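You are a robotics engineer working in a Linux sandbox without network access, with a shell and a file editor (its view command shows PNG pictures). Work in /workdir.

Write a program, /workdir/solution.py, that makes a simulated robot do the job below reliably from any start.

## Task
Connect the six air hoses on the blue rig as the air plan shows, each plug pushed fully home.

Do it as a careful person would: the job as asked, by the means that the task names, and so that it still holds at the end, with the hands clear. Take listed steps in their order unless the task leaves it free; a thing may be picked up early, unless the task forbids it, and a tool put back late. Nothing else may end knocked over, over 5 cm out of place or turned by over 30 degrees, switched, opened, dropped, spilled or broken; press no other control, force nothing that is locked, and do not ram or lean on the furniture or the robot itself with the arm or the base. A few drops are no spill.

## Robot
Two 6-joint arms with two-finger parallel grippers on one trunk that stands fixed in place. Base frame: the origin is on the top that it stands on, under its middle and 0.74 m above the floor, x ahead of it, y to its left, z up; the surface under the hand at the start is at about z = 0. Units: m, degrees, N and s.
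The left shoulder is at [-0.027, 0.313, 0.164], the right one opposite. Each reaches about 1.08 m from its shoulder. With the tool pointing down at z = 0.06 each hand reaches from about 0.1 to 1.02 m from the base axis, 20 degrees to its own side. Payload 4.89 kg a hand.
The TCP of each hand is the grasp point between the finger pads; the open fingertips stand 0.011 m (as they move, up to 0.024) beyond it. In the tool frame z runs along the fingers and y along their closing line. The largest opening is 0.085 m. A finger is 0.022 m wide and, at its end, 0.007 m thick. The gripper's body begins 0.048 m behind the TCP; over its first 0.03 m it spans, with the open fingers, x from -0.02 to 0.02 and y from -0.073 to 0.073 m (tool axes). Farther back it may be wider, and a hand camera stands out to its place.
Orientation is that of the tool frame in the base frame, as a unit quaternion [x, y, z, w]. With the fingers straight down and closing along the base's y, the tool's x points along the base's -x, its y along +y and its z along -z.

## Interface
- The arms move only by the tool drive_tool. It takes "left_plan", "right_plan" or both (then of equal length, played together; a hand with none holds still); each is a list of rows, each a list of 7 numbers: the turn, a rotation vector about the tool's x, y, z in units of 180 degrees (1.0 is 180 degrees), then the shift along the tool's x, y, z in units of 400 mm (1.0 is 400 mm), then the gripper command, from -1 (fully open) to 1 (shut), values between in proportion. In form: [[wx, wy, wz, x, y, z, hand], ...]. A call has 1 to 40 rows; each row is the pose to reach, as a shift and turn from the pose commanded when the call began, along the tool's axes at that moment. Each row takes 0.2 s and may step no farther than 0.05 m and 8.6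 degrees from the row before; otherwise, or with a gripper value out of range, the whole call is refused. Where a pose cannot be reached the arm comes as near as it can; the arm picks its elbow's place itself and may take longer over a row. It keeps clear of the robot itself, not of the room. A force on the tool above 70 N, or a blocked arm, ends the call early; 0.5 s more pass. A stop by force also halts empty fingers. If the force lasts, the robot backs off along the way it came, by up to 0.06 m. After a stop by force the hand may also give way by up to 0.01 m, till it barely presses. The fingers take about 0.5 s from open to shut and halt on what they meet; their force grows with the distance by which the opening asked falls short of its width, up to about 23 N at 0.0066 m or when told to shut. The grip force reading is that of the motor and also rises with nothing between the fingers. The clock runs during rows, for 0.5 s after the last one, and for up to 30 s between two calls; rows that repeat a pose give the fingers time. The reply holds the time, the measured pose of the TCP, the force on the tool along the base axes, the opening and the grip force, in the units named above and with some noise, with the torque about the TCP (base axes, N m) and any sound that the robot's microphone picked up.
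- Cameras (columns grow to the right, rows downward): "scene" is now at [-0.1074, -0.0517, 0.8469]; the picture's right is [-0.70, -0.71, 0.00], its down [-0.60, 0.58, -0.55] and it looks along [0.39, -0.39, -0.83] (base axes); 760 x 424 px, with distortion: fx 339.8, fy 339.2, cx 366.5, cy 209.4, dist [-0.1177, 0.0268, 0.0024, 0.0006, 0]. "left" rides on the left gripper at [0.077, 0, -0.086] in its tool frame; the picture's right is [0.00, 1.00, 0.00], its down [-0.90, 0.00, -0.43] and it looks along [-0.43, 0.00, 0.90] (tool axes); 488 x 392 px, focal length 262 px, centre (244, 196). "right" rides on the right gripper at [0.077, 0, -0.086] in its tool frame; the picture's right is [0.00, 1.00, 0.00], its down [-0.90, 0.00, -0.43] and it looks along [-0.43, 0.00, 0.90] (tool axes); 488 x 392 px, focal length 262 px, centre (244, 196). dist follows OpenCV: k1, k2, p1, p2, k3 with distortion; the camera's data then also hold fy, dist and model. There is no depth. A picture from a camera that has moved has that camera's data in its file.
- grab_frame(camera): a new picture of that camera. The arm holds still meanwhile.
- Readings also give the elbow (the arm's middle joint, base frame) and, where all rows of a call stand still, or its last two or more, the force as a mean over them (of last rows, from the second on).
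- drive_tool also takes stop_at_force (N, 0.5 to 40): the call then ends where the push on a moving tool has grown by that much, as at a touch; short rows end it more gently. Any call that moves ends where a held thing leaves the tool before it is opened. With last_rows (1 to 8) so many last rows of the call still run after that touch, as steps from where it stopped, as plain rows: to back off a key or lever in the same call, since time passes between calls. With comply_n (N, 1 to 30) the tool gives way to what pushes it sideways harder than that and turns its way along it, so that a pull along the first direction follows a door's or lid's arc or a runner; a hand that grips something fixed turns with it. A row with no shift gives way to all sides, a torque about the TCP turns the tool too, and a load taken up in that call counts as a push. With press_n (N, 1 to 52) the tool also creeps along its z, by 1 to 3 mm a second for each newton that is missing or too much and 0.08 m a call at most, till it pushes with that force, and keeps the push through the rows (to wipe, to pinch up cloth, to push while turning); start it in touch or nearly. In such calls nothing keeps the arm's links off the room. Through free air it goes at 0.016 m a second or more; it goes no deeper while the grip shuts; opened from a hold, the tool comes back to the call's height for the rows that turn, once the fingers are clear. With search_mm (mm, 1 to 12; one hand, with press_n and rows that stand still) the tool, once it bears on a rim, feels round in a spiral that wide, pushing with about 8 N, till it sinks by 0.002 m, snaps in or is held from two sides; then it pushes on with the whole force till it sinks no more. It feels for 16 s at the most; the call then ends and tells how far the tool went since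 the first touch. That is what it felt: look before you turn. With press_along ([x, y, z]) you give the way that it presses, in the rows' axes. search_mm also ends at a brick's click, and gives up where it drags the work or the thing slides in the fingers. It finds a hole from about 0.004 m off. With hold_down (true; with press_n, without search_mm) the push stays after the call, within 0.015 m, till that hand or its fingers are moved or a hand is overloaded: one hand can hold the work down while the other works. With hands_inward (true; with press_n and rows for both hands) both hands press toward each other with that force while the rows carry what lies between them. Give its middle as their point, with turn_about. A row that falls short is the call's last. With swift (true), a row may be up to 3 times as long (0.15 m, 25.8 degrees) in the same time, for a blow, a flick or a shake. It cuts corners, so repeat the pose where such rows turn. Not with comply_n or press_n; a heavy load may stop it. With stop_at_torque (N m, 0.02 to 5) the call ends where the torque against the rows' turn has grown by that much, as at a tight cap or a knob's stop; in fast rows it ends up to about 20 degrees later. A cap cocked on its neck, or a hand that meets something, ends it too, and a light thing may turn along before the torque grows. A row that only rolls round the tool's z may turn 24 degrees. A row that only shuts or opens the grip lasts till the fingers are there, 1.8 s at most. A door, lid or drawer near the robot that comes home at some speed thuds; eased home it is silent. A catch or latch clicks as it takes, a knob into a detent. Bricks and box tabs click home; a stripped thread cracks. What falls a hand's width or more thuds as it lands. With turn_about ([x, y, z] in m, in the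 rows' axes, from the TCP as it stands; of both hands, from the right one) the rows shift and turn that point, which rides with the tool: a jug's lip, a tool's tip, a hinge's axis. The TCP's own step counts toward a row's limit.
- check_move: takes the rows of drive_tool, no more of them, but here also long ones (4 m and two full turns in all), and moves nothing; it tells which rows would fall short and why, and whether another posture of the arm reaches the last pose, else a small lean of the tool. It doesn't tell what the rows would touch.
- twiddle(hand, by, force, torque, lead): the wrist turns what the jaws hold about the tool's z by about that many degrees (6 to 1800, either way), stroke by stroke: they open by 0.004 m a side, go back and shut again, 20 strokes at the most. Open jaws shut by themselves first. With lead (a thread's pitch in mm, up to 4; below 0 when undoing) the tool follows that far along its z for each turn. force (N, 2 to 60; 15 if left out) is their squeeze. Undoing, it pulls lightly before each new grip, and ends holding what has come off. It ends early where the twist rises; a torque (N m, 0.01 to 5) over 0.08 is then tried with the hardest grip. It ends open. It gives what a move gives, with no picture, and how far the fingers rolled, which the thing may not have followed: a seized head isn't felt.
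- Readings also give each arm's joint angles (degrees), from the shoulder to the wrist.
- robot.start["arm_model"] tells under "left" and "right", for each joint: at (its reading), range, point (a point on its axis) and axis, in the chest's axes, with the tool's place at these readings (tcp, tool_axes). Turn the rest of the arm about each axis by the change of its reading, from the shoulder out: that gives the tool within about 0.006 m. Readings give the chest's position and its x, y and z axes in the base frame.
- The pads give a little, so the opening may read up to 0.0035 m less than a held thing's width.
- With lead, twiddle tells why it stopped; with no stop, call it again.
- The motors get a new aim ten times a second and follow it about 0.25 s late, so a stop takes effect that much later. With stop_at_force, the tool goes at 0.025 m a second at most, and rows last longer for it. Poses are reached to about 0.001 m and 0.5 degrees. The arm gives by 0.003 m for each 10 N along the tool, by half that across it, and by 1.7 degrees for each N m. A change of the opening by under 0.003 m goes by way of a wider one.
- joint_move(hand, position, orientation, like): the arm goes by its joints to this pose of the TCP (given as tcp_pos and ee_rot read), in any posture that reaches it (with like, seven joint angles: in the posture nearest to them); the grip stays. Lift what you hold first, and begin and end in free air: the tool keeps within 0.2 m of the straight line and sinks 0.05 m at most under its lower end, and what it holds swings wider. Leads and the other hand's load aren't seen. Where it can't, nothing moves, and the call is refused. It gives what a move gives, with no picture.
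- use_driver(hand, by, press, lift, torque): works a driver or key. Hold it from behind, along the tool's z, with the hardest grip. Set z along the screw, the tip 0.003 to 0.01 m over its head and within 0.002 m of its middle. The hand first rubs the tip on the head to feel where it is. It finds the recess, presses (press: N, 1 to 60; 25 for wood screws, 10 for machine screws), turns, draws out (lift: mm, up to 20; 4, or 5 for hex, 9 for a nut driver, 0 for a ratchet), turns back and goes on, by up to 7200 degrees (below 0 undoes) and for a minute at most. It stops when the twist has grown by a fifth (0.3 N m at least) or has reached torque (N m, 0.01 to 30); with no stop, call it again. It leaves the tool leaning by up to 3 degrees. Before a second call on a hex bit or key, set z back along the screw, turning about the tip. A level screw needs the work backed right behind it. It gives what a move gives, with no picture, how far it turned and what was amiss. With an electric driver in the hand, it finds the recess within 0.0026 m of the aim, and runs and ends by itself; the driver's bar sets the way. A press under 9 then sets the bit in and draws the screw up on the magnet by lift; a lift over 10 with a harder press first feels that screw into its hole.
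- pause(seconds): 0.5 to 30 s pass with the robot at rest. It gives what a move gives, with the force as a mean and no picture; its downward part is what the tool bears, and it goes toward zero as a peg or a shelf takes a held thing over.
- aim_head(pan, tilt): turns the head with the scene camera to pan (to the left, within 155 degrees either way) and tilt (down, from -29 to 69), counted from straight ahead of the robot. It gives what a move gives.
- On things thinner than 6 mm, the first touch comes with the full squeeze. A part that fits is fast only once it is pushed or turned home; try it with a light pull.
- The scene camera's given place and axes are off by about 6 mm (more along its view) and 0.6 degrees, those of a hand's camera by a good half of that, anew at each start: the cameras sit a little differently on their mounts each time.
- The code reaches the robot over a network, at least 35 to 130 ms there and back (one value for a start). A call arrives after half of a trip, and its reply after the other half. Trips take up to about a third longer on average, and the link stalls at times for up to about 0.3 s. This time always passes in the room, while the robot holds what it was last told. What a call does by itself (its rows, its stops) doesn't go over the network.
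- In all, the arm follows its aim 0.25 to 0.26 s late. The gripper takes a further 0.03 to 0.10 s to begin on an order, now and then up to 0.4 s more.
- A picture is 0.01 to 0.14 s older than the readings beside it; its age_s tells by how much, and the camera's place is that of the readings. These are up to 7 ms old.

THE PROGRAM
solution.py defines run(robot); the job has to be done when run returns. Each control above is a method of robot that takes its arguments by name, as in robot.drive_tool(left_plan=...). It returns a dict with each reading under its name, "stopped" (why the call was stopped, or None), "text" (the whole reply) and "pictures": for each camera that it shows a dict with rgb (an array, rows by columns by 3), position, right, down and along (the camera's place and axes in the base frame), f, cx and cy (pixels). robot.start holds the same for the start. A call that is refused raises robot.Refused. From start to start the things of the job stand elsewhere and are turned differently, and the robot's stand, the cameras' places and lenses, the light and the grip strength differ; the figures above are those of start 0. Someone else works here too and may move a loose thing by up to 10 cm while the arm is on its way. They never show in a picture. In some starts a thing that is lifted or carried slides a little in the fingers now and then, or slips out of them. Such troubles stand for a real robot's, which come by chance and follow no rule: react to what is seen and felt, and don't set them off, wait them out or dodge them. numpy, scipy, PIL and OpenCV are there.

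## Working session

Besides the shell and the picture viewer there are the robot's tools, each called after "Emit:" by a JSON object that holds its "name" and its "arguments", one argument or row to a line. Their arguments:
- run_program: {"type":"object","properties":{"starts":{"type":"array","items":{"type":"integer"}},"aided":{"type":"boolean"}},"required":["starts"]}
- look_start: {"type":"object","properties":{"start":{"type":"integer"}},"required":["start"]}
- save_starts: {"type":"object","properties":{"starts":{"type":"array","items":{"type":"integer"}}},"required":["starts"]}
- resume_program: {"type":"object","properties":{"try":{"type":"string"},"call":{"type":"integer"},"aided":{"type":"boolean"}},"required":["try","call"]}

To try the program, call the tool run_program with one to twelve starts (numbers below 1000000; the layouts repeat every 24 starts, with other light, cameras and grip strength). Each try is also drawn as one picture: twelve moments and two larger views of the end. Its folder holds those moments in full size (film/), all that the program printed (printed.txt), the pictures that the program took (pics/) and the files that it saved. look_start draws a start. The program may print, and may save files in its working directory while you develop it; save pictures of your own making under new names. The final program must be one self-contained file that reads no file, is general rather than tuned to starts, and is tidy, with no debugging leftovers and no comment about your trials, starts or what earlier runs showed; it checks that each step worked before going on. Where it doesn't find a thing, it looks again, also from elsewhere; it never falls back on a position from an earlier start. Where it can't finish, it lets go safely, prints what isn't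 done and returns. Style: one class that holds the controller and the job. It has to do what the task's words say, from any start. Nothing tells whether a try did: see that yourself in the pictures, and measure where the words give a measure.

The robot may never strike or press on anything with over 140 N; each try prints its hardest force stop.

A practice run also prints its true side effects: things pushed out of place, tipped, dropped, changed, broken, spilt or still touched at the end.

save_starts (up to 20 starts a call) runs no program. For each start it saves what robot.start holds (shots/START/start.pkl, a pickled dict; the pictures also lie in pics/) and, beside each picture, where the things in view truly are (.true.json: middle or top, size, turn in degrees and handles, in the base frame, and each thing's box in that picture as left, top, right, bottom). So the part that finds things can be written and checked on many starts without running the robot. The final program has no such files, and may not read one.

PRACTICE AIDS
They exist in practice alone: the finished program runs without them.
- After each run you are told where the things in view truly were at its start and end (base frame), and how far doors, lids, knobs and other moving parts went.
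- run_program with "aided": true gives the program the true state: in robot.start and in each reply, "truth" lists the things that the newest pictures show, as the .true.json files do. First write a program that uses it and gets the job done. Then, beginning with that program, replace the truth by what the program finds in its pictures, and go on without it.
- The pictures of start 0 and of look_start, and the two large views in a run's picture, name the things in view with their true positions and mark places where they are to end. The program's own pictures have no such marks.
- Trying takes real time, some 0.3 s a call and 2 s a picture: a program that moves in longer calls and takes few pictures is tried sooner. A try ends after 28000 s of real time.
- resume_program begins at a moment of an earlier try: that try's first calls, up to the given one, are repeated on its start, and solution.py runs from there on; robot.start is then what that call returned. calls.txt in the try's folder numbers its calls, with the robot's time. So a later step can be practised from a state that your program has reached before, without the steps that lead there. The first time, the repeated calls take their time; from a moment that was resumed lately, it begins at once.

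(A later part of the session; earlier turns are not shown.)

View /workdir/tmp/m.png

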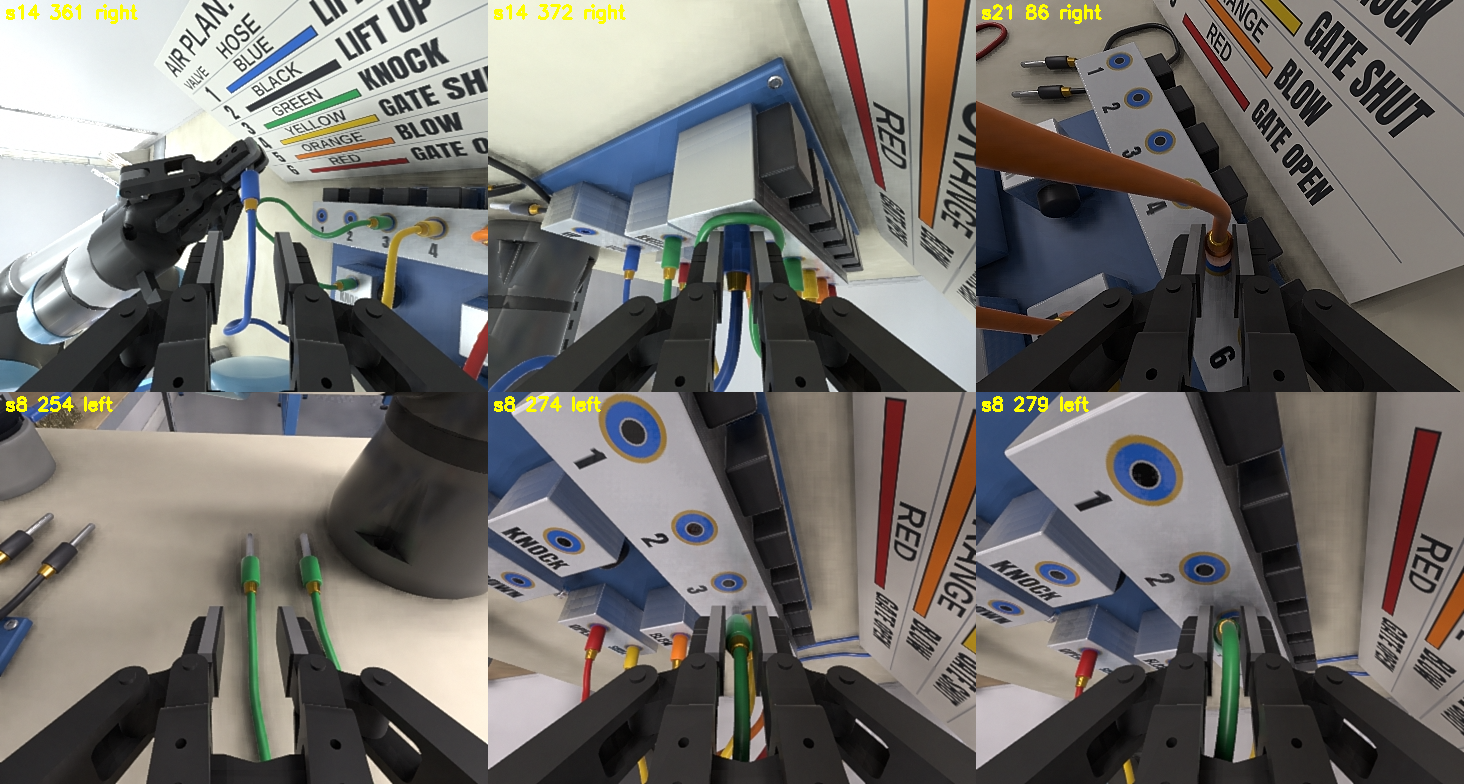

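```bash
cd /workdir && wc -l src/*.py dev/hook.py dev/r1.py && cat src/a_head.py src/b_motion.py
```

```text
   343 src/a_head.py
   452 src/b_motion.py
   203 src/c_plugs.py
   363 src/d_plan.py
   465 src/e_job.py
   142 dev/hook.py
     8 dev/r1.py
  1976 total
"""Connects six air hoses on the blue rig as the air plan shows."""
import re
from functools import lru_cache
from itertools import permutations, product
from types import SimpleNamespace

import cv2
import numpy as np
from scipy.interpolate import make_interp_spline
from scipy.ndimage import maximum_filter1d, minimum_filter1d
from scipy.optimize import least_squares
from scipy.spatial.transform import Rotation

HANDS = ("left", "right")
OTHER = {"left": "right", "right": "left"}
UP = np.array([0.0, 0.0, 1.0])
LEVEL = np.array([1.0, 1.0, 0.0])

# The right arm; the left one is its mirror image.
MIRROR = np.array([1.0, -1.0, 1.0])
SHOULDER = np.array([0.06, -0.42, 0.164])
JOINT_LOW = np.radians([-165, -90, 16, -60, 18, -168])
JOINT_HIGH = np.radians([165, 107, 160, 267, 162, 168])
JOINT_WEIGHT = np.array([1.6, 1.6, 1.2, 0.8, 0.6, 0.4])
FULL_GAP = 0.085
CAMERA_AT = np.array([0.077, 0.0, -0.086])
CAMERA_TILT = np.radians(25.5)

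# The air plan: the valve and the port of each hose, in the order that leaves the hand the most room.
PLAN = {"orange": ("5", "BLOW"), "yellow": ("4", "GATE SHUT"), "red": ("6", "GATE OPEN"),
        "green": ("3", "KNOCK"), "blue": ("1", "LIFT DOWN"), "black": ("2", "LIFT UP")}

# The rig, from the middle of its plate: ports, and blocks as x, x, y, y, top.
PORTS = {
    "1": (0.069, 0.110, 0.070), "2": (0.069, 0.066, 0.070), "3": (0.069, 0.022, 0.070),
    "4": (0.069, -0.022, 0.070), "5": (0.069, -0.066, 0.070), "6": (0.069, -0.110, 0.070),
    "KNOCK": (-0.012, 0.070, 0.054), "BLOW": (-0.012, -0.064, 0.054),
    "LIFT UP": (-0.089, 0.099, 0.044), "LIFT DOWN": (-0.089, 0.045, 0.044),
    "GATE OPEN": (-0.089, -0.037, 0.044), "GATE SHUT": (-0.089, -0.091, 0.044),
}
PLATE = (-0.130, 0.130, -0.140, 0.140, 0.006)
SOLENOIDS = (0.087, 0.108, -0.126, 0.126, 0.056)
BLOCKS = [
    (0.036, 0.087, -0.128, 0.128, 0.070),
    (-0.043, 0.003, 0.044, 0.093, 0.054), (-0.043, 0.003, -0.089, -0.040, 0.054),
    (-0.119, -0.074, 0.021, 0.121, 0.044), (-0.119, -0.074, -0.115, -0.015, 0.044),
]
RIG_BOXES = [PLATE, SOLENOIDS] + BLOCKS
# The room behind the rig in which the plan's card stands: a box that leans away like the card.
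CARD = (0.128, 1.0, -0.33, 0.33, 0.27)
CARD_LEAN = np.array([[1, 0, 0], [0, 1, 0], [-0.45, 0, 1]])

# Hue in degrees and saturation, against the white of the rig's blocks.
TINTS = {"blue": (221, 0.60), "green": (135, 0.52), "yellow": (46, 0.72), "orange": (23.5, 0.76), "red": (0.5, 0.68),
         "brass": (40.5, 0.68)}
# What must not show beside a plug. Shadows are black too, but less so than a black plug.
BESIDE = {colour: "blackest" if colour == "black" else colour for colour in PLAN}
# A plug's parts from its shoulder toward its tip: start, end, radius.
STEM, SLEEVE, CONE, STUB = (0, 0.030, 0.00375), (-0.024, 0, 0.007), (-0.032, -0.024, 0.0047), (-0.045, -0.032, 0.003)
HOSE_LENGTH = 0.31
# What the fingers may grip, and how: the tool's lean from square to it in degrees, and 1 with the camera toward the tip.
WIDTHS = {"sleeve": 0.014, "stem": 0.0075, "hose": 0.006}
GRIPS = {"sleeve": [(10, -1), (20, -1), (30, -1), (40, -1), (0, 1), (25, 1), (40, 1), (48, 1), (55, 1), (62, 1)],
         "stem": [(-25, 1), (0, 1), (20, 1), (-25, -1), (0, -1), (20, -1)],
         "hose": [(0, 1), (25, 1), (25, -1), (48, 1)]}
GRASP_GAP = 0.026
LEAD_IN = 0.075
RELEASE = 0.025
# Heights of a plug over its port on its way in, and the sides from which the hand may come.
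DESCENT = np.array([0.10, 0.07, 0.04, 0.001])
AZIMUTHS = np.arange(0, 360, 10)
# What it costs to pass a hose from hand to hand once more.
PASSING = 0.9

# The robot's mast as spheres: x, y, z, radius.
MAST = np.vstack([[(0, 0, 0.0, 0.06), (0, 0, 0.05, 0.055), (-0.02, 0, 0.105, 0.04), (0.03, 0, 0.107, 0.036),
                   (0.068, 0, 0.107, 0.036)], np.linspace((0.005, 0, 0.1, 0.031), (-0.16, 0, 0.92, 0.031), 24)])


def unit(v):
    v = np.asarray(v, float)
    return v / np.maximum(np.linalg.norm(v, axis=-1, keepdims=True), 1e-12)


def cross(a, b):
    a, b = np.asarray(a), np.asarray(b)
    return a[..., [1, 2, 0]] * b[..., [2, 0, 1]] - a[..., [2, 0, 1]] * b[..., [1, 2, 0]]


def heading(degrees):
    """Level unit vectors at these azimuths."""
    a = np.radians(degrees)
    return np.stack([np.cos(a), np.sin(a), np.zeros_like(a)], -1)


def frame(z, x):
    """Rotation matrices with this z axis and an x axis as near to the given one as can be."""
    z, x = np.broadcast_arrays(unit(z), np.asarray(x, float))
    x = unit(x - z * (x * z).sum(-1, keepdims=True))
    return np.stack([x, cross(z, x), z], -1)


def distances(points, others):
    """The distance of each point from each of a list of others."""
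    flat = np.reshape(points, (-1, others.shape[1]))
    left = np.column_stack([-2 * others, np.ones(len(others)), np.einsum("ij,ij->i", others, others)])
    right = np.column_stack([flat, np.einsum("ij,ij->i", flat, flat), np.ones(len(flat))])
    squared = left.astype(np.float32) @ right.astype(np.float32).T
    return np.sqrt(np.abs(squared, out=squared), out=squared).T.reshape(np.shape(points)[:-1] + (len(others),))


def off_spheres(points, spheres):
    """The distance of each point from the nearest of these spheres, given as rows of x, y, z, radius."""
    gaps = distances(points, spheres[:, :3])
    gaps -= spheres[:, 3].astype(np.float32)
    return gaps.min(-1, initial=1.0)


def box_distance(points, box):
    """Signed distance from a box that stands on the ground, given as x, x, y, y, top."""
    x, y, z = points[..., 0], points[..., 1], points[..., 2]
    dx, dy, dz = np.maximum(box[0] - x, x - box[1]), np.maximum(box[2] - y, y - box[3]), z - box[4]
    outside = np.sqrt(np.maximum(dx, 0) ** 2 + np.maximum(dy, 0) ** 2 + np.maximum(dz, 0) ** 2)
    return outside + np.minimum(np.maximum(np.maximum(dx, dy), dz), 0)


def box_range(eye, sight, boxes):
    """How far these lines of sight go before they meet one of the boxes; 2 m at most."""
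    nearest = np.full(sight.shape[:-1], 2.0)
    for x0, x1, y0, y1, top in boxes:
        low, high = [(np.array(corner) - eye) / (sight + 1e-9) for corner in ((x0, y0, -0.01), (x1, y1, top))]
        enter, leave = np.minimum(low, high).max(-1), np.maximum(low, high).min(-1)
        nearest = np.where((0 < enter) & (enter < leave), np.minimum(nearest, enter), nearest)
    return nearest


def link_axes(q):
    """The right arm's directions: up, shoulder axis, upper arm, forearm, wrist link, tool z, x and y."""
    pan, lift, elbow, bend, swing, roll = [q[..., i, None] for i in range(6)]
    out = heading(np.degrees(pan[..., 0]))
    normal = cross(UP, out)
    upper = out * np.sin(lift) + UP * np.cos(lift)
    fore = out * np.sin(lift + elbow) + UP * np.cos(lift + elbow)
    wrist = out * np.cos(lift + elbow - bend) - UP * np.sin(lift + elbow - bend)
    z = normal * np.cos(swing) + cross(normal, wrist) * np.sin(swing)
    x = -wrist * np.cos(roll) - cross(z, wrist) * np.sin(roll)
    return np.stack([0 * out + UP, normal, upper, fore, wrist, z, x, cross(z, x)], -2)


def forward(hand, q):
    axes = link_axes(np.asarray(q, float))
    mirror = MIRROR if hand == "left" else 1.0
    p = SHOULDER + np.array([0, 0.134, 0.425, 0.392, 0.1, 0.242, 0, 0]) @ axes
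    return p * mirror, frame(axes[..., 5, :] * mirror, axes[..., 6, :] * mirror)


def inverse(hand, p, rot):
    """Joint angles for tool poses, in the elbow-up posture; not a number where out of reach."""
    mirror = MIRROR if hand == "left" else 1.0
    x, z = rot[..., 0] * mirror, rot[..., 2] * mirror
    w = p * mirror - 0.242 * z - SHOULDER
    with np.errstate(invalid="ignore", divide="ignore"):
        pan = np.arctan2(w[..., 1], w[..., 0]) - np.arcsin(0.134 / np.hypot(w[..., 0], w[..., 1]))
        out = heading(np.degrees(pan))
        normal = cross(UP, out)
        wrist = unit(cross(z, normal))
        v = w - 0.1 * wrist
        reach, rise = (v * out).sum(-1), v[..., 2]
        elbow = np.arccos((reach ** 2 + rise ** 2 - 0.425 ** 2 - 0.392 ** 2) / (2 * 0.425 * 0.392))
        lift = np.arctan2(reach, rise) - np.arctan2(0.392 * np.sin(elbow), 0.425 + 0.392 * np.cos(elbow))
        bend = (lift + elbow - np.arctan2(-wrist[..., 2], (wrist * out).sum(-1)) + 1.33) % (2 * np.pi) - 1.33
        roll = np.arctan2(-(x * cross(z, wrist)).sum(-1), -(x * wrist).sum(-1))
        swing = np.arccos((z * normal).sum(-1))
        return np.stack([wrap(pan), lift, elbow, bend, swing, roll], -1)


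def finger_reach(gap):
    """How far the fingertips stand beyond the TCP at this opening."""
    return np.sqrt(0.0575 ** 2 - (0.037 - (0.0854 - gap) / 2) ** 2) - 0.033


@lru_cache(maxsize=None)
def arm_model(gap):
    """The arm as spheres: part (base, upper arm, forearm, wrist, hand, finger), weights of link_axes, radius."""
    def chain(part, start, end, radius, count):
        return [[part, *c, *[0] * (8 - len(c)), radius] for c in np.linspace(start, end, count)]

    wrist = [0, 0.134, 0.425, 0.392, 0.1]
    tip, half = finger_reach(gap), gap / 2
    hand = [(4, 0, 0, -0.115, 0.040), (4, 0, 0, -0.092, 0.038), (4, 0.083, 0, -0.099, 0.022),
            (4, 0.055, 0, -0.117, 0.014)]
    for s in (-1, 1):
        hand += [(4, 0, s * 0.047, -0.072, 0.020), (4, 0, s * (0.034 + 0.5 * half), tip - 0.068, 0.015),
                 (4, 0, s * (0.006 + 0.6 * half), tip - 0.062, 0.018), (4, 0, s * (0.017 + half), tip - 0.047, 0.015)]
        for x in (-0.007, 0.007):
            hand += [(5, x, s * (0.008 + half), tip - 0.028, 0.008), (5, x, s * (0.005 + half), tip - 0.015, 0.005),
                     (5, x, s * (0.004 + half), tip - 0.004, 0.004)]
    table = np.array(
        chain(0, [-0.13], [0.02], 0.062, 4)
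        + chain(1, [0, 0.05], [0, 0.155], 0.062, 3) + chain(1, [0, 0.138, 0.05], [0, 0.138, 0.375], 0.052, 7)
        + chain(2, [0, 0.02, 0.425], [0, 0.155, 0.425], 0.062, 3)
        + chain(2, [0, 0.007, 0.425, 0.06], [0, 0.007, 0.425, 0.35], 0.042, 7)
        + chain(3, [0, -0.013, 0.425, 0.392], [0, 0.095, 0.425, 0.392], 0.043, 3)
        + chain(3, wrist[:4] + [-0.015], wrist[:4] + [0.06], 0.043, 3)
        + chain(3, wrist + [-0.02], wrist + [0.10], 0.042, 4)
        + [[part, *wrist, 0.242 + z, x, y, radius] for part, x, y, z, radius in hand])
    return table[:, 0], table[:, 1:9], table[:, 9]


def arm_spheres(hand, q, gap):
    part, weights, radius = arm_model(gap)
    return part, (SHOULDER + weights @ link_axes(q)) * (MIRROR if hand == "left" else 1.0), radius


def arms_apart(hand, q, gap, other, other_gap):
    """How much farther than need be the two arms are from each other, for rows of joint angles of both."""
    spheres = []
    for part, centres, radius in (arm_spheres(hand, q, gap), arm_spheres(OTHER[hand], other, other_gap)):
        spheres.append((centres.astype(np.float32), np.float32(radius + np.interp(part, (3, 4, 5), (0.025, 0.008, 0.002)))))
    (a, a_radius), (b, b_radius) = spheres
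    squared = (a * a).sum(-1)[..., None] + (b * b).sum(-1)[..., None, :] - 2 * a @ np.swapaxes(b, -1, -2)
    return ((np.sqrt(np.abs(squared)) - b_radius).min(-1) - a_radius).min(-1)


def project(view, points):
    c = (np.asarray(points, float) - view.pos) @ view.rot.T
    depth = np.maximum(c[..., 2], 1e-3)
    x, y = c[..., 0] / depth, c[..., 1] / depth
    if view.dist.any():
        k1, k2, p1, p2, k3 = view.dist
        r2 = np.minimum(x * x + y * y, 2.5)
        k = 1 + r2 * (k1 + r2 * (k2 + r2 * k3))
        x, y = x * k + 2 * p1 * x * y + p2 * (r2 + 2 * x * x), y * k + p1 * (r2 + 2 * y * y) + 2 * p2 * x * y
    return np.stack([view.lens[0, 0] * x + view.lens[0, 2], view.lens[1, 1] * y + view.lens[1, 2]], -1)


def rays(view, pixels):
    flat = cv2.undistortPoints(np.asarray(pixels, float).reshape(-1, 1, 2), view.lens, view.dist)[:, 0]
    return unit(np.column_stack([flat, np.ones(len(flat))]) @ view.rot).reshape(np.shape(pixels)[:-1] + (3,))


def sample(image, pixels):
    """The image's values at these pixel positions; zero outside it."""
    flat = np.clip(pixels, -9, 9999).astype(np.float32).reshape(-1, 2)
    grid = np.concatenate([flat, np.zeros((-len(flat) % 1024, 2), np.float32)]).reshape(-1, 1024, 2)
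    out = cv2.remap(image, grid, None, cv2.INTER_LINEAR).reshape((-1,) + image.shape[2:])
    return out[:len(flat)].reshape(pixels.shape[:-1] + image.shape[2:])


def visible(view, points):
    """From 0 to 1, whether a picture shows these points, unhidden by the robot, the rig and the card."""
    pixels = project(view, points)
    behind = np.linalg.norm(points - view.pos, axis=-1) - sample(view.range, pixels)
    return sample(view.clear, pixels) * ramp(behind, 0.015, 0.005)


def ramp(value, low, high):
    return np.clip((value - low) / (high - low), 0, 1)


def plug_frame(azimuth, pitch=0.0, roll=0.0):
    """Axes of a plug, with z toward its tip, from angles in degrees; it points down at pitch 0."""
    level, pitch = heading(azimuth), np.radians(pitch)[..., None]
    axes = frame(level * np.sin(pitch) - UP * np.cos(pitch), level * np.cos(pitch) + UP * np.sin(pitch))
    return axes @ frame(UP, heading(roll))


def grip_pose(part, lean, face, depth):
    """The tool's place and axes in the plug's frame, with the fingers ending this far beyond its axis."""
    s, c = np.sin(np.radians(lean)), np.cos(np.radians(lean))
    z = np.array([-c, 0, s])
    place = {"sleeve": -0.004 - 0.011 * c, "stem": 0.018 + 0.012 * max(s, 0), "hose": -0.036 - 0.011 * c}[part]
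    fingertip = np.array([0.011 * abs(s) - depth, 0, place])
    return fingertip - finger_reach(WIDTHS[part]) * z, frame(z, face * np.array([s, 0, c]))


def usual_hold(hand, colour, part, way):
    """A hold on this part of a plug, for planning ahead."""
    at, axes = grip_pose(part, *way, 0.007)
    return SimpleNamespace(hand=hand, plug=plug_at(colour, UP, -UP), at=at, axes=axes)


def twin_port(port):
    """The port that the air plan joins to this one."""
    return next(pair[pair[0] == port] for pair in PLAN.values() if port in pair)


def plug_at(colour, shoulder, along, score=1.0, doubt=0.02, tail=HOSE_LENGTH):
    """A plug, how far off its place may be, and the length of hose behind it."""
    return SimpleNamespace(colour=colour, shoulder=shoulder, along=along, middle=shoulder - 0.012 * along, score=score,
                           doubt=doubt, tail=tail)


def hanging_from(shoulder, along, tail):
    """About where the shoulder of the far plug hangs from a held one."""
    return shoulder - along * (0.085, 0.085, 0.12) - 0.72 * tail * UP


def laid_flat(shoulder, along, tolerance):
    """A plug's pose, set flat on the table if it nearly is."""
    if abs(shoulder[2] + along[2] * SLEEVE[0] / 2 - SLEEVE[2]) > tolerance or abs(along[2]) > 0.055:
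        return shoulder, along
    return np.r_[shoulder[:2], SLEEVE[2]], unit(along * LEVEL)


def hose_curve(start, start_along, end, end_along, length=HOSE_LENGTH):
< truncated lines 316-559 >
...margins(hand, q, room=room * share), turns)
                      for share, turns in ((1, 200), (0.5, 300), (0.1, 600)))
            steps = next((steps for steps in routes if steps is not None), None)
            if steps is None:
                break
            if self.follow({hand: np.vstack([leave, steps, arrive])}):
                return
            if self.state["stopped"]:
                self.withdraw(hand)
        raise Failed("no free way for the %s arm" % hand)

    def open_lengths(self, hand, points):
        """For rows of places that begin where the hand is: its joint angles, and how many places it can go through."""
        q = inverse(hand, points, self.aim[hand][1][None])
        flat = q.reshape(-1, 6)
        steps = {name: flat if name == hand else np.tile(self.joints(name), (len(flat), 1)) for name in self.held}
        margins = (self.carry_margins(steps, 0) if hand in self.held else self.margins(hand, flat)).reshape(q.shape[:-1] + (-1,))
        free = (margins > np.minimum(margins[..., :1, :], 0) - 0.002).all(-1)
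        free &= np.abs(np.diff(q, axis=-2, prepend=q[..., :1, :])).max(-1) < 0.25
        return q, np.maximum(np.cumprod(free, -1).sum(-1), 1)

    def shift(self, hand, way, **options):
        """Moves a hand straight by this much, or as far as it can go."""
        points = self.aim[hand][0] + np.linspace(0, 1, int(np.linalg.norm(way) / 0.005) + 2)[:, None] * way
        return self.line(hand, points[self.open_lengths(hand, points)[1] - 1], step=0.01, **options)

    def give_way(self, hand):
        """Yields to what pulls on a hand. Returns the side of the hand, seen along its fingers, on which that acts."""
        z = self.aim[hand][1][:, 2]
        force, torque = (np.array(self.state[hand + name]) for name in ("_contact_force", "_wrist_torque"))
        if np.linalg.norm(force) < 2:
            return np.zeros(3)
        self.shift(hand, 0.02 * unit(force))
        side = cross(force, torque + 0.09 * cross(z, force)) / (force @ force) - 0.03 * unit(force)
        return unit(side - z * (side @ z))

    def withdraw(self, hand):
        """Takes a hand out from among the hoses; where one holds it, the hand steps aside and tries again."""
        t, tried = np.linspace(0, 1, 13)[:, None], []
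        for _ in range(10):
            caught = self.give_way(hand) if self.state["stopped"] else np.zeros(3)
            p, rot = self.aim[hand]
            asides = np.vstack([np.zeros(3), heading(np.arange(0, 360, 45)) @ rot.T]).repeat(3, 0)
            outs = np.tile(unit([-rot[:, 2], UP - rot[:, 2], UP]), (9, 1))
            ways = np.array([0.05 * aside * ramp(t, 0, 0.33) + 0.13 * out * ramp(t, 0.33 * aside.any(), 1)
                             for aside, out in zip(asides, outs)])
            q, lengths = self.open_lengths(hand, p + ways)
            own = self.held[hand].plug.colour if hand in self.held else None
            brushing = self.brushing(hand, np.nan_to_num(q)[..., None, :], self.arches(own)) + np.zeros(q.shape[:2])
            cost = np.where(np.arange(13) < lengths[:, None], brushing, 3).mean(-1) + 0.15 * asides.any(-1) + asides @ caught
            cost += 0.05 * outs @ rot[:, 2] + sum(ramp(np.abs(ways - way).max((1, 2)), 0.07, 0) for way in tried)
            k = cost.argmin()
            tried.append(ways[k])
            if self.drive({hand: (p + ways[k, :lengths[k]], np.tile(rot, (lengths[k], 1, 1)))}, stop_at_force=8):
                return

    def line(self, hand, p=None, rot=None, gap=None, step=0.03, hold=1, **options):
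        """A straight move, or with no pose a change of the opening alone."""
        p0, r0 = self.aim[hand]
        p, rot = p0 if p is None else p, r0 if rot is None else rot
        if gap is not None:
            self.gap[hand] = gap
        turn = Rotation.from_matrix(r0.T @ rot).as_rotvec()
        count = max(1, int(np.ceil(max(np.linalg.norm(p - p0) / step, np.linalg.norm(turn) / np.radians(6)))))
        t = np.minimum(np.arange(1, count + hold + 1) / count, 1)[:, None]
        return self.drive({hand: (p0 + t * (p - p0), r0 @ Rotation.from_rotvec(t * turn).as_matrix())}, **options)

    def choose_parking(self):
        """For each arm, a raised posture out of the other one's way."""
        q = np.radians([[pan, lift, elbow, lift + elbow + tilt, swing, 0] for pan in range(-120, 31, 10)
                        for lift, elbow in ((-10, 60), (0, 40), (-20, 60)) for tilt in (0, 45) for swing in (90, 130)])
        for hand in HANDS:
            lane = np.linspace(self.body(OTHER[hand])[0, :3], self.rig, 8) * LEVEL + UP * 0.45
            part, centres, radius = arm_spheres(hand, q, FULL_GAP)
            away = (distances(centres, lane).min(-1) - radius)[:, part > 2].min(-1)
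            merit = np.minimum(away, 0.42) + 5 * np.minimum(self.clearance(hand, q, other=self.parking.get(OTHER[hand])), 0.025)
            self.parking[hand] = q[np.argmax(merit - 0.01 * np.abs(q - np.radians([0, -10, 60, 50, 90, 0])).sum(-1))]

    def park(self, hand):
        try:
            if np.abs(self.parking[hand] - self.joints(hand)).max() > 0.05:
                self.go(hand, self.parking[hand])
        except Failed as trouble:
            print("%s; it stays where it is" % trouble)

    # ------------------------------------------------------------------ looking

    def view_of(self, camera, picture):
        u, _, vt = np.linalg.svd(np.array([picture["right"], picture["down"], picture["along"]], float))
        lens = np.array([[picture["f"], 0, picture["cx"] - 0.5], [0, picture.get("fy", picture["f"]), picture["cy"] - 0.5],
                         [0, 0, 1]])
        view = SimpleNamespace(camera=camera, rgb=picture["rgb"], given=(np.array(picture["position"], float), u @ vt),
                               lens=lens, dist=np.array(picture.get("dist", np.zeros(5)), float), maps={})
        self.place(view, self.mount[camera])
        spheres = np.vstack([self.body(hand) for hand in HANDS] + [MAST])
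        offset, radius = spheres[:, :3] - view.pos, spheres[:, 3] * 1.15 + 0.001
        distance = np.linalg.norm(offset, axis=1)
        outside = distance > radius + (0.1 if camera == "scene" else 0.012)
        height, width = view.rgb.shape[:2]
        pixels = np.stack(np.meshgrid(np.arange(1.5, width, 4), np.arange(1.5, height, 4)), -1)
        sight = rays(view, pixels)
        hidden = (sight @ offset[outside].T > np.sqrt(distance[outside] ** 2 - radius[outside] ** 2)).any(-1)
        view.clear = cv2.resize(1 - hidden.astype(np.float32), (width, height))
        if self.rig is not None:
            view.range = cv2.resize(self.sight_range(view.pos, sight).astype(np.float32), (width, height))
        return view

    @staticmethod
    def place(view, mount):
        pos, rot = view.given
        view.pos, view.rot = pos + mount[:3] @ rot, Rotation.from_rotvec(mount[3:]).as_matrix() @ rot

    def look(self, camera):
        return self.view_of(camera, self.robot.grab_frame(camera=camera)["pictures"][camera])

    def look_at(self, hand, targets, ranges, elevations, cost=None, room=0.03):
        """Takes a picture of some points from a free vantage: near, unhidden and low in cost(way back, camera axes)."""
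        targets = np.atleast_2d(targets)
        azimuth, elevation, roll, distance = np.reshape(
            np.meshgrid(np.arange(0, 360, 20), np.radians(elevations), np.arange(0, 360, 45), ranges), (4, -1))
        back = heading(azimuth) * np.cos(elevation)[:, None] + UP * np.sin(elevation)[:, None]
        eye = targets.mean(0) + back * distance[:, None]
        axes = frame(-back, heading(azimuth + 90)) @ frame(UP, heading(roll))
        rot = axes @ Rotation.from_rotvec([0, CAMERA_TILT - (0.17 if self.gap[hand] < 0.05 else 0.04), 0]).as_matrix()
        q = inverse(hand, eye - rot @ CAMERA_AT, rot)
        total = 0.2 * np.abs((q - self.joints(hand)) * JOINT_WEIGHT).max(-1) + 4 * (distance - ranges[0])
        total = total + (cost(back, axes) if cost else 0)
        total[~np.all((q >= JOINT_LOW) & (q <= JOINT_HIGH), -1)] = np.inf
        order = np.argsort(total)[:np.isfinite(total).sum()]
        fixed = np.vstack([self.body(OTHER[hand]), MAST, self.seated_plugs(hand)])
        for k in range(0, len(order), 400):
            free = order[k:k + 400][self.clearance(hand, q[order[k:k + 400]], room=room) > 0.004]
            if len(free) == 0:
                continue
            part, own, radius = arm_spheres(hand, q[free], self.opening(hand))
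            centres = np.concatenate([own, np.tile(fixed[:, :3], (len(free), 1, 1))], 1) - eye[free, None]
            radius, length = np.append(radius, fixed[:, 3]), np.linalg.norm(centres, axis=-1)[:, None]
            sight = targets - eye[free, None]
            along = unit(sight) @ centres.transpose(0, 2, 1)
            hidden = ((along > 0.03) & (length ** 2 - along ** 2 < (1.2 * radius) ** 2)).any(-1)
            local = sight @ axes[free]
            hidden |= (np.abs(local[..., :2]) > local[..., 2:] * (0.55, 0.8)).any(-1)
            hidden |= self.sight_range(eye[free, None], unit(sight)) < np.linalg.norm(sight, axis=-1) - 0.005
            goals, total = q[free], total[free] + 6 * hidden.mean(-1)
            for _ in range(3):
                try:
                    self.go(hand, goals[total.argmin()], room)
                    return self.look(hand)
                except Failed:
                    total += 5 * ramp(np.abs((goals - goals[total.argmin()]) * JOINT_WEIGHT).max(-1), 1.5, 0)
            break
        return None

    # ------------------------------------------------------------------ the rig

    def find_rig(self):
        """Finds the blue plate with its white blocks; the head looks round if the first pictures don't show it."""
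        x, y = np.mgrid[-0.2:0.95:0.005, -1.1:1.1:0.005]
        grid = np.stack([*np.mgrid[-32:33, -34:35] * 0.005, np.full((65, 69), -1.0)], -1)
        plate = (box_distance(grid, PLATE) < -0.002) & np.all([box_distance(grid, b) > 0.004 for b in RIG_BOXES[1:]], 0)
        layers = [(PLATE[4], plate - 0.7 * (box_distance(grid, PLATE) > 0.003))]
        layers += [(block[4], -1.0 * (box_distance(grid, block) < -0.003)) for block in BLOCKS]
        views = [self.view_of(camera, picture) for camera, picture in self.state["pictures"].items()]
        score = np.zeros(x.shape)
        for pan in (0, -50, 50, None):
            for view in views:
                rgb = cv2.GaussianBlur(view.rgb.astype(np.float32), (0, 0), 0.7) + 6
                blue = ramp(np.log(rgb[..., 2] / rgb[..., 0]), 0.2, 0.5) * view.clear
                for z, kernel in layers:
                    seen = sample(blue, project(view, np.stack([x, y, 0 * x + z], -1)))
                    score += cv2.filter2D(seen, -1, kernel / plate.sum(), borderType=cv2.BORDER_CONSTANT)
            if score.max() > 0.22:
                self.rig = np.array([x.flat[score.argmax()], y.flat[score.argmax()], 0.0])
                return
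            if pan is not None:
                self.state = self.robot.aim_head(pan=pan, tilt=55)
                views = [self.look("scene")]
        raise Failed("the rig was not found")

    def port_scores(self, view, reach):
        """For each port, how well a blue ring fits at each half millimetre round its expected place."""
        rgb = view.rgb.astype(np.float32) + 8
        blue = np.log(rgb[..., 2] / rgb[..., 0])
        radius = np.hypot(*np.mgrid[-24:25, -24:25]) * 0.0005
        ring = ((radius > 0.0046) & (radius < 0.0078)) - 0.4 * ((radius >= 0.0078) & (radius < 0.0098))
        ring = cv2.GaussianBlur(ring.astype(np.float32), (0, 0), 1.2)
        n = 24 + round(reach / 0.0005)
        grid = np.stack([*np.mgrid[-n:n + 1, -n:n + 1] * 0.0005, np.zeros((2 * n + 1, 2 * n + 1))], -1)
        return {name: cv2.matchTemplate(sample(blue, project(view, self.port(name, view.camera) + grid)), ring,
                                        cv2.TM_CCOEFF_NORMED) for name in PORTS}

    def spot_ports(self, view, reach):
        """The pixel positions of the ports that a picture shows clearly."""
        found = {}
        for name, score in self.port_scores(view, reach).items():
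            i, j = np.unravel_index(score.argmax(), score.shape)
            if score[i, j] > 0.8 and 0 < min(i, j) and max(i, j) < len(score) - 1:
                shift = [k - len(score) // 2 + 0.5 * (a - c) / (a - 2 * b + c)
                         for k, (a, b, c) in ((i, score[i - 1:i + 2, j]), (j, score[i, j - 1:j + 2]))]
                found[name] = project(view, self.port(name, view.camera) + np.append(shift, 0) * 0.0005)
        return found

    def calibrate(self, hand):
        """Measures the rig's pose and the seat of this hand's camera from pictures of the ports."""
        views = []

        def novelty(back, axes):
            likeness = [(axes[..., 0] @ -v.rot[1]) * 0.5 + 2 * back @ -v.rot[2] for v in views]
            return np.max(likeness, 0) if views else -2 * back[:, 2]

        def errors(x):
            self.rig_fit[hand] = x[:6]
            out = [x[2:3] / 0.01, x[3:5] / 0.01, x[6:9] / 0.03, x[9:] / 0.05]
            for view, found in zip(views, spots):
                self.place(view, x[6:])
                out += [project(view, self.port(name, hand)) - pixel for name, pixel in found.items()]
            return np.concatenate(out)

        x = np.r_[self.rig, np.zeros(9)]
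        for _ in range(7):
            view = self.look_at(hand, [self.port(name) for name in PORTS], (0.3, 0.37), (50, 65, 85), novelty, 0.06)
            if view is None:
                break
            if not views:
                total = sum(cv2.dilate(s, np.ones((5, 5))) for s in self.port_scores(view, 0.035).values())
                x[:2] += (np.array(np.unravel_index(total.argmax(), total.shape)) - len(total) // 2) * 0.0005
                self.rig_fit[hand] = x[:6]
            views.append(view)
            spots = [self.spot_ports(v, 0.012) for v in views]
            x = least_squares(errors, x, loss="soft_l1", f_scale=0.3, x_scale="jac").x
            spread = np.median(np.abs(errors(x)))
            self.rig, self.mount[hand] = np.append(x[:2], 0), x[6:]
            if sum(len(found) >= 6 for found in spots) >= 4 and spread < 0.4:
                self.balance(hand, views)
                return views
        self.rig_fit.pop(hand, None)
        self.mount[hand] = np.zeros(6)
        return []

    def balance(self, camera, views):
        """Takes the camera's white from the tops of the blocks."""
        spots = np.array([self.port(name, camera) + (0.003, side, 0) for name in PORTS for side in (-0.014, 0.014)])
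        seen = np.vstack([sample(view.rgb * (view.clear[..., None] > 0.9), project(view, spots)) for view in views])
        seen = seen[(seen.max(1) < 245) & (seen.min(1) > 30)].astype(np.float32)
        if len(seen):
            self.white[camera] = np.median(seen / seen[:, 1:2], 0)
```

```bash
cd /workdir && sed -n 314,343p src/a_head.py && sed -n 1,218p src/b_motion.py
```

```text
def hose_strain(first, second):
    """For two plugs given as shoulder and axes: the length of hose that they need, and its twist in radians."""
    chord = second[0] - first[0] + CONE[0] * (second[1][..., 2] - first[1][..., 2])
    length, way, marks = np.linalg.norm(chord, axis=-1), unit(chord), []
    for tangent, mark in ((-first[1][..., 2], first[1][..., 0]), (second[1][..., 2], second[1][..., 0])):
        cosine = np.clip((tangent * way).sum(-1), -0.9999, 1)
        length = length + 0.04 * (np.arccos(cosine) - np.sqrt(1 - cosine ** 2)) + 0.25 * ramp(cosine, -0.7, -1)
        marks.append(mark - ((mark * way).sum(-1) / (1 + cosine))[..., None] * (tangent + way))
    return length, np.arctan2((cross(*marks) * way).sum(-1), (marks[0] * marks[1]).sum(-1))


def wrap(angle):
    return (angle + np.pi) % (2 * np.pi) - np.pi


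def remembered(method):
    """Keeps what a planning method returns for the same ports and holds, till the plans are cleared."""
    def recall(self, *args):
        key = method, *[(arg.hand, arg.plug.colour, arg.plug.tail, arg.at.tobytes(), arg.axes.tobytes())
                        if isinstance(arg, SimpleNamespace) else arg for arg in args]
        if key not in self.plans:
            self.plans[key] = method(self, *args)
        return self.plans[key]
    return recall


class Failed(Exception):
    """A step did not work."""


class HoseJob:
    def __init__(self, robot):
        self.robot, self.state = robot, robot.start
        self.aim = {hand: self.pose(hand) for hand in HANDS}
        self.gap = {hand: FULL_GAP for hand in HANDS}
        self.mount = {camera: np.zeros(6) for camera in HANDS + ("scene",)}
        self.white = {camera: np.ones(3, np.float32) for camera in HANDS + ("scene",)}
        self.rig = None
        self.rig_fit = {}
        self.refused = {hand: [] for hand in HANDS}
        self.parking = {}
        self.seated = {}
        self.hoses = {}
        self.loose = {}
        self.lying = {}
        self.held = {}
        self.fitter = None
        self.twist = 0.0
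        self.missed = []
        self.mistaken = []
        self.blocked = []
        self.plans = {}
        self.failures = dict.fromkeys(PLAN, 0)
        self.overview = []
        self.working = None
        self.rng = np.random.default_rng(0)

    # ------------------------------------------------------------------ the room

    def pose(self, hand):
        return np.array(self.state[hand + "_tcp_pos"]), Rotation.from_quat(self.state[hand + "_ee_rot"]).as_matrix()

    def joints(self, hand):
        return inverse(hand, *self.aim[hand])

    def port(self, name, hand=None):
        """Where a port is, as measured with this hand's camera."""
        if hand not in self.rig_fit:
            return self.rig + PORTS[name]
        fit = self.rig_fit[hand]
        return fit[:3] + Rotation.from_rotvec(fit[3:]).apply(PORTS[name])

    def opening(self, hand):
        return max(self.gap[hand], WIDTHS["sleeve"])

    def body(self, hand):
        """An arm as it stands, as rows of x, y, z, radius."""
        _, centres, radius = arm_spheres(hand, self.joints(hand), self.opening(hand))
        return np.column_stack([centres, radius])

    def feet(self):
        """The feet of the mast and the arms, as rows of x, y, z, radius."""
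        return np.vstack([MAST[:2]] + [self.body(hand)[:1] * [1, 1, 0, 1.5] for hand in HANDS])

    def seated_plugs(self, hand):
        """The plugs that are home, as rows of x, y, z, radius."""
        return np.reshape([(*self.port(name, hand) + UP * z, radius) for name in self.seated
                           for z, radius in ((0.007, 0.0075), (0.017, 0.0075), (0.028, 0.0055))], (-1, 4))

    def hose_points(self, but=None):
        """The room that the hoses off the table and their free plugs may take up, as rows of x, y, z, radius."""
        sway = np.sin(np.linspace(0, np.pi, 31))
        hoses = [np.column_stack([hose, 0.003 + sway * (0.015 if self.connected(colour) else 0.04)])
                 for colour, hose in self.hoses.items() if colour != but]
        return np.vstack([MAST[:0]] + hoses + [(*plug.middle, plug.doubt) for colour, plug in self.loose.items() if colour != but])

    def off_rig(self, points):
        return np.min([box_distance(points - self.rig, box) for box in RIG_BOXES], 0)

    def off_card(self, points):
        return 0.91 * box_distance((points - self.rig) @ CARD_LEAN, CARD)

    def sight_range(self, eye, sight):
        """How far these lines of sight go before they meet the rig or the card."""
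        eye = eye - self.rig
        return np.minimum(box_range(eye, sight, RIG_BOXES), box_range(eye @ CARD_LEAN, sight @ CARD_LEAN, [CARD]))

    def margins(self, hand, q, gap=None, room=0.0, other=None, but=None):
        """The arm's free distance from each kind of obstacle, in columns.

        With room, further columns ask for that much more, also from the hoses but one.
        The other arm is taken as it stands unless its joint angles are given.
        """
        flat, gap = np.reshape(q, (-1, 6)), gap or self.opening(hand)
        other = self.joints(OTHER[hand]) if other is None else other
        out = np.full((len(flat), 16), -1.0)
        valid = np.flatnonzero(np.all((flat >= JOINT_LOW) & (flat <= JOINT_HIGH), -1))
        for rows in np.array_split(valid, len(valid) // 400 + 1) if len(valid) else []:
            part, p, r = arm_spheres(hand, flat[rows], gap)
            rel, moving, outer, links = p - self.rig, part > 0, part > 2, r + np.where(part < 4, 0.012, 0.0)
            squares, inner = np.einsum("...i,...i", p, p), part < 3
            own = squares[:, None, outer] + squares[:, inner, None] - 2 * p[:, inner] @ p[:, outer].transpose(0, 2, 1)
            own = np.sqrt(np.abs(own)) - r[inner, None]
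            refused = np.reshape(self.refused[hand] + [np.full(6, 9.0)], (-1, 6))
            arm = arms_apart(hand, flat[rows], gap, other[rows] if other.ndim > 1 else other, self.opening(OTHER[hand]))
            table, rig, mast, *rest, hoses = [m.min(-1) for m in (
                (p[..., 2] - links - 0.025 * (part < 4))[:, outer],
                self.off_rig(p[:, outer]) - links[outer],
                off_spheres(p, MAST) - r - np.where(part < 4, 0.03, 0.012),
                (np.minimum(0.366 - rel[..., 0], rel[..., 1] + 0.516) - r)[:, moving],
                (box_distance(rel, (-1.5, -0.495, -0.6, -0.12, 0.92)) - r)[:, moving],
                (self.off_card(p) - links)[:, moving],
                own[:, part[inner] < 2].min(1) - r[outer] - 0.035,
                (own[:, part[inner] == 2].min(1) - r[outer] - 0.025)[:, part[outer] > 3],
                0.2 * distances(flat[rows] * JOINT_WEIGHT, refused * JOINT_WEIGHT) - 0.025,
                off_spheres(p[:, outer], self.seated_plugs(hand)) - links[outer],
                off_spheres(p[:, outer], self.hose_points(but) if room else MAST[:0]) - r[outer])]
            out[rows] = np.column_stack([table, rig, mast, arm, *rest, table - room, rig - room, mast - room / 3,
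                                         arm - room / 2, hoses - room])
        return out.reshape(np.shape(q)[:-1] + (16,))

    def clearance(self, hand, q, **options):
        return self.margins(hand, q, **options).min(-1)

    # ------------------------------------------------------------------ moving

    def route(self, start, goal, scale, margins, turns=600):
        """Fine steps from start to goal with no margin below zero, by a tree from each end; None if none is found.

        A margin that is below zero at an end may be as low near that end.
        """
        ends = np.array([start, goal]) * scale
        slack = np.minimum(margins(ends / scale) - 0.002, 0)
        if slack.min() < -0.5:
            return None

        def edge(a, b):
            return np.linspace(a, b, int(np.abs(b - a).max() / 0.035) + 2)

        def free(steps):
            near = ramp(np.abs(steps[:, None] - ends).max(-1), 0.8, 0.25)
            return (margins(steps / scale) >= (near[..., None] * slack).min(1)).all(-1)

        path = list(ends) if free(edge(*ends)).all() else None
        trees = [[[ends[0]]], [[ends[1]]]]
        for turn in range(0 if path else turns):
            tree, far_tree = trees[turn % 2], trees[1 - turn % 2]
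            target = ends[0] + (ends[1] - ends[0]) * self.rng.random() + self.rng.normal(size=len(start)) * (0.2 + turn / 300)
            branch = min(tree, key=lambda nodes: np.linalg.norm(nodes[-1] - target))
            steps = edge(branch[-1], target)[:30]
            last = np.argmin(np.append(free(steps), False)) - 2
            if last < 1:
                continue
            tree.append(branch + [steps[last]])
            far = min(far_tree, key=lambda nodes: np.linalg.norm(nodes[-1] - steps[last]))
            if free(edge(steps[last], far[-1])).all():
                path = (tree[-1] + far[::-1])[::-1 if turn % 2 else 1]
                for _ in range(40):
                    s, t = np.sort(self.rng.uniform(0, len(path) - 1, 2))
                    a, b = [path[int(u)] + u % 1 * (path[int(u) + 1] - path[int(u)]) for u in (s, t)]
                    if int(s) < int(t) and free(edge(a, b)).all():
                        path = path[:int(s) + 1] + [a, b] + path[int(t) + 1:]
                break
        return path and np.concatenate([edge(a, b)[1:] for a, b in zip(path, path[1:])]) / scale

    def drive(self, poses, **options):
        """Sends rows of tool poses for one hand or both as one call. Returns whether the call ran to its end."""
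        plans = {}
        for hand, (points, rots) in poses.items():
            p0, r0 = self.aim[hand]
            grip = np.full(len(points), np.clip(1 - 2 * self.gap[hand] / FULL_GAP, -1, 1))
            turns = Rotation.from_matrix(r0.T @ rots).as_rotvec() / np.pi
            plans[hand + "_plan"] = np.column_stack([turns, (points - p0) @ r0 / 0.4, grip]).tolist()
        self.state = self.robot.drive_tool(**plans, **options)
        short = dict(re.findall(r"(left|right) hand out of reach.*?row (\d+)", self.state["text"]))
        whole = not short and not self.state["stopped"]
        for hand, (points, rots) in poses.items():
            if hand in short:
                row = min(int(short[hand]), len(points) - 1)
                self.refused[hand].append(np.nan_to_num(inverse(hand, points[row], rots[row])))
            self.aim[hand] = (points[-1], rots[-1]) if whole and "press_n" not in options else self.pose(hand)
        return whole

    def follow(self, steps, speed=1.0, but=None):
        """Drives one hand or both through fine steps of joint angles; by feel where hoses but one are near."""
        steps = {hand: np.vstack([self.joints(hand), q]) for hand, q in steps.items()}
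        spans = 1e-9
        for hand, q in steps.items():
            points, rots = forward(hand, q)
            turns = Rotation.from_matrix(rots[:-1].transpose(0, 2, 1) @ rots[1:]).magnitude()
            spans = np.maximum(spans, np.maximum(np.linalg.norm(np.diff(points, axis=0), axis=1) / 0.04, turns / 0.14))
        marks = np.append(0, np.cumsum(spans / speed))
        at = np.append(np.linspace(0, marks[-1], int(marks[-1]) + 2)[1:], marks[-1])
        rows = {hand: make_interp_spline(marks, q, 1)(at) for hand, q in steps.items()}
        near = np.any([self.margins(hand, q, room=0.03, but=but)[:, -1] < 0 for hand, q in rows.items()], 0)
        near = minimum_filter1d(maximum_filter1d(near, 7, mode="nearest"), 5, mode="nearest")
        cuts = np.r_[0, np.flatnonzero(np.diff(near)) + 1, len(at)]
        return all(self.drive({hand: forward(hand, q[k:min(k + 40, end)]) for hand, q in rows.items()},
                              **({"stop_at_force": 10} if near[k] else {}))
                   for start, end in zip(cuts, cuts[1:]) for k in range(start, end, 40))

    def way_out(self, hand, q, room):
        """Steps that draw the hand back along its fingers till it has this much room, as far as that helps."""
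        p, rot = forward(hand, q)
        steps = inverse(hand, p - np.arange(0, 0.13, 0.01)[:, None] * rot[:, 2], rot[None])
        margins = self.margins(hand, steps, room=room)
        useful = (margins[:-1].min(-1) < 0) & (margins[1:] > np.minimum(margins[:-1] - 0.001, 0.002)).all(-1)
        useful &= np.abs(np.diff(steps, axis=0)).max(-1) < 0.3
        return np.vstack([q, steps[1:np.argmin(np.append(useful, False)) + 1]])

    def go(self, hand, goal, room=0.03):
        """Takes the empty hand to these joint angles on a path that keeps clear of everything."""
        for _ in range(4):
            leave, arrive = self.way_out(hand, self.joints(hand), room), self.way_out(hand, goal, room)[::-1]
            routes = (self.route(leave[-1], arrive[0], JOINT_WEIGHT, lambda q: self.margins(hand, q, room=room * share), turns)
                      for share, turns in ((1, 200), (0.5, 300), (0.1, 600)))
            steps = next((steps for steps in routes if steps is not None), None)
            if steps is None:
                break
            if self.follow({hand: np.vstack([leave, steps, arrive])}):
                return
            if self.state["stopped"]:
                self.withdraw(hand)
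        raise Failed("no free way for the %s arm" % hand)

    def open_lengths(self, hand, points):
```

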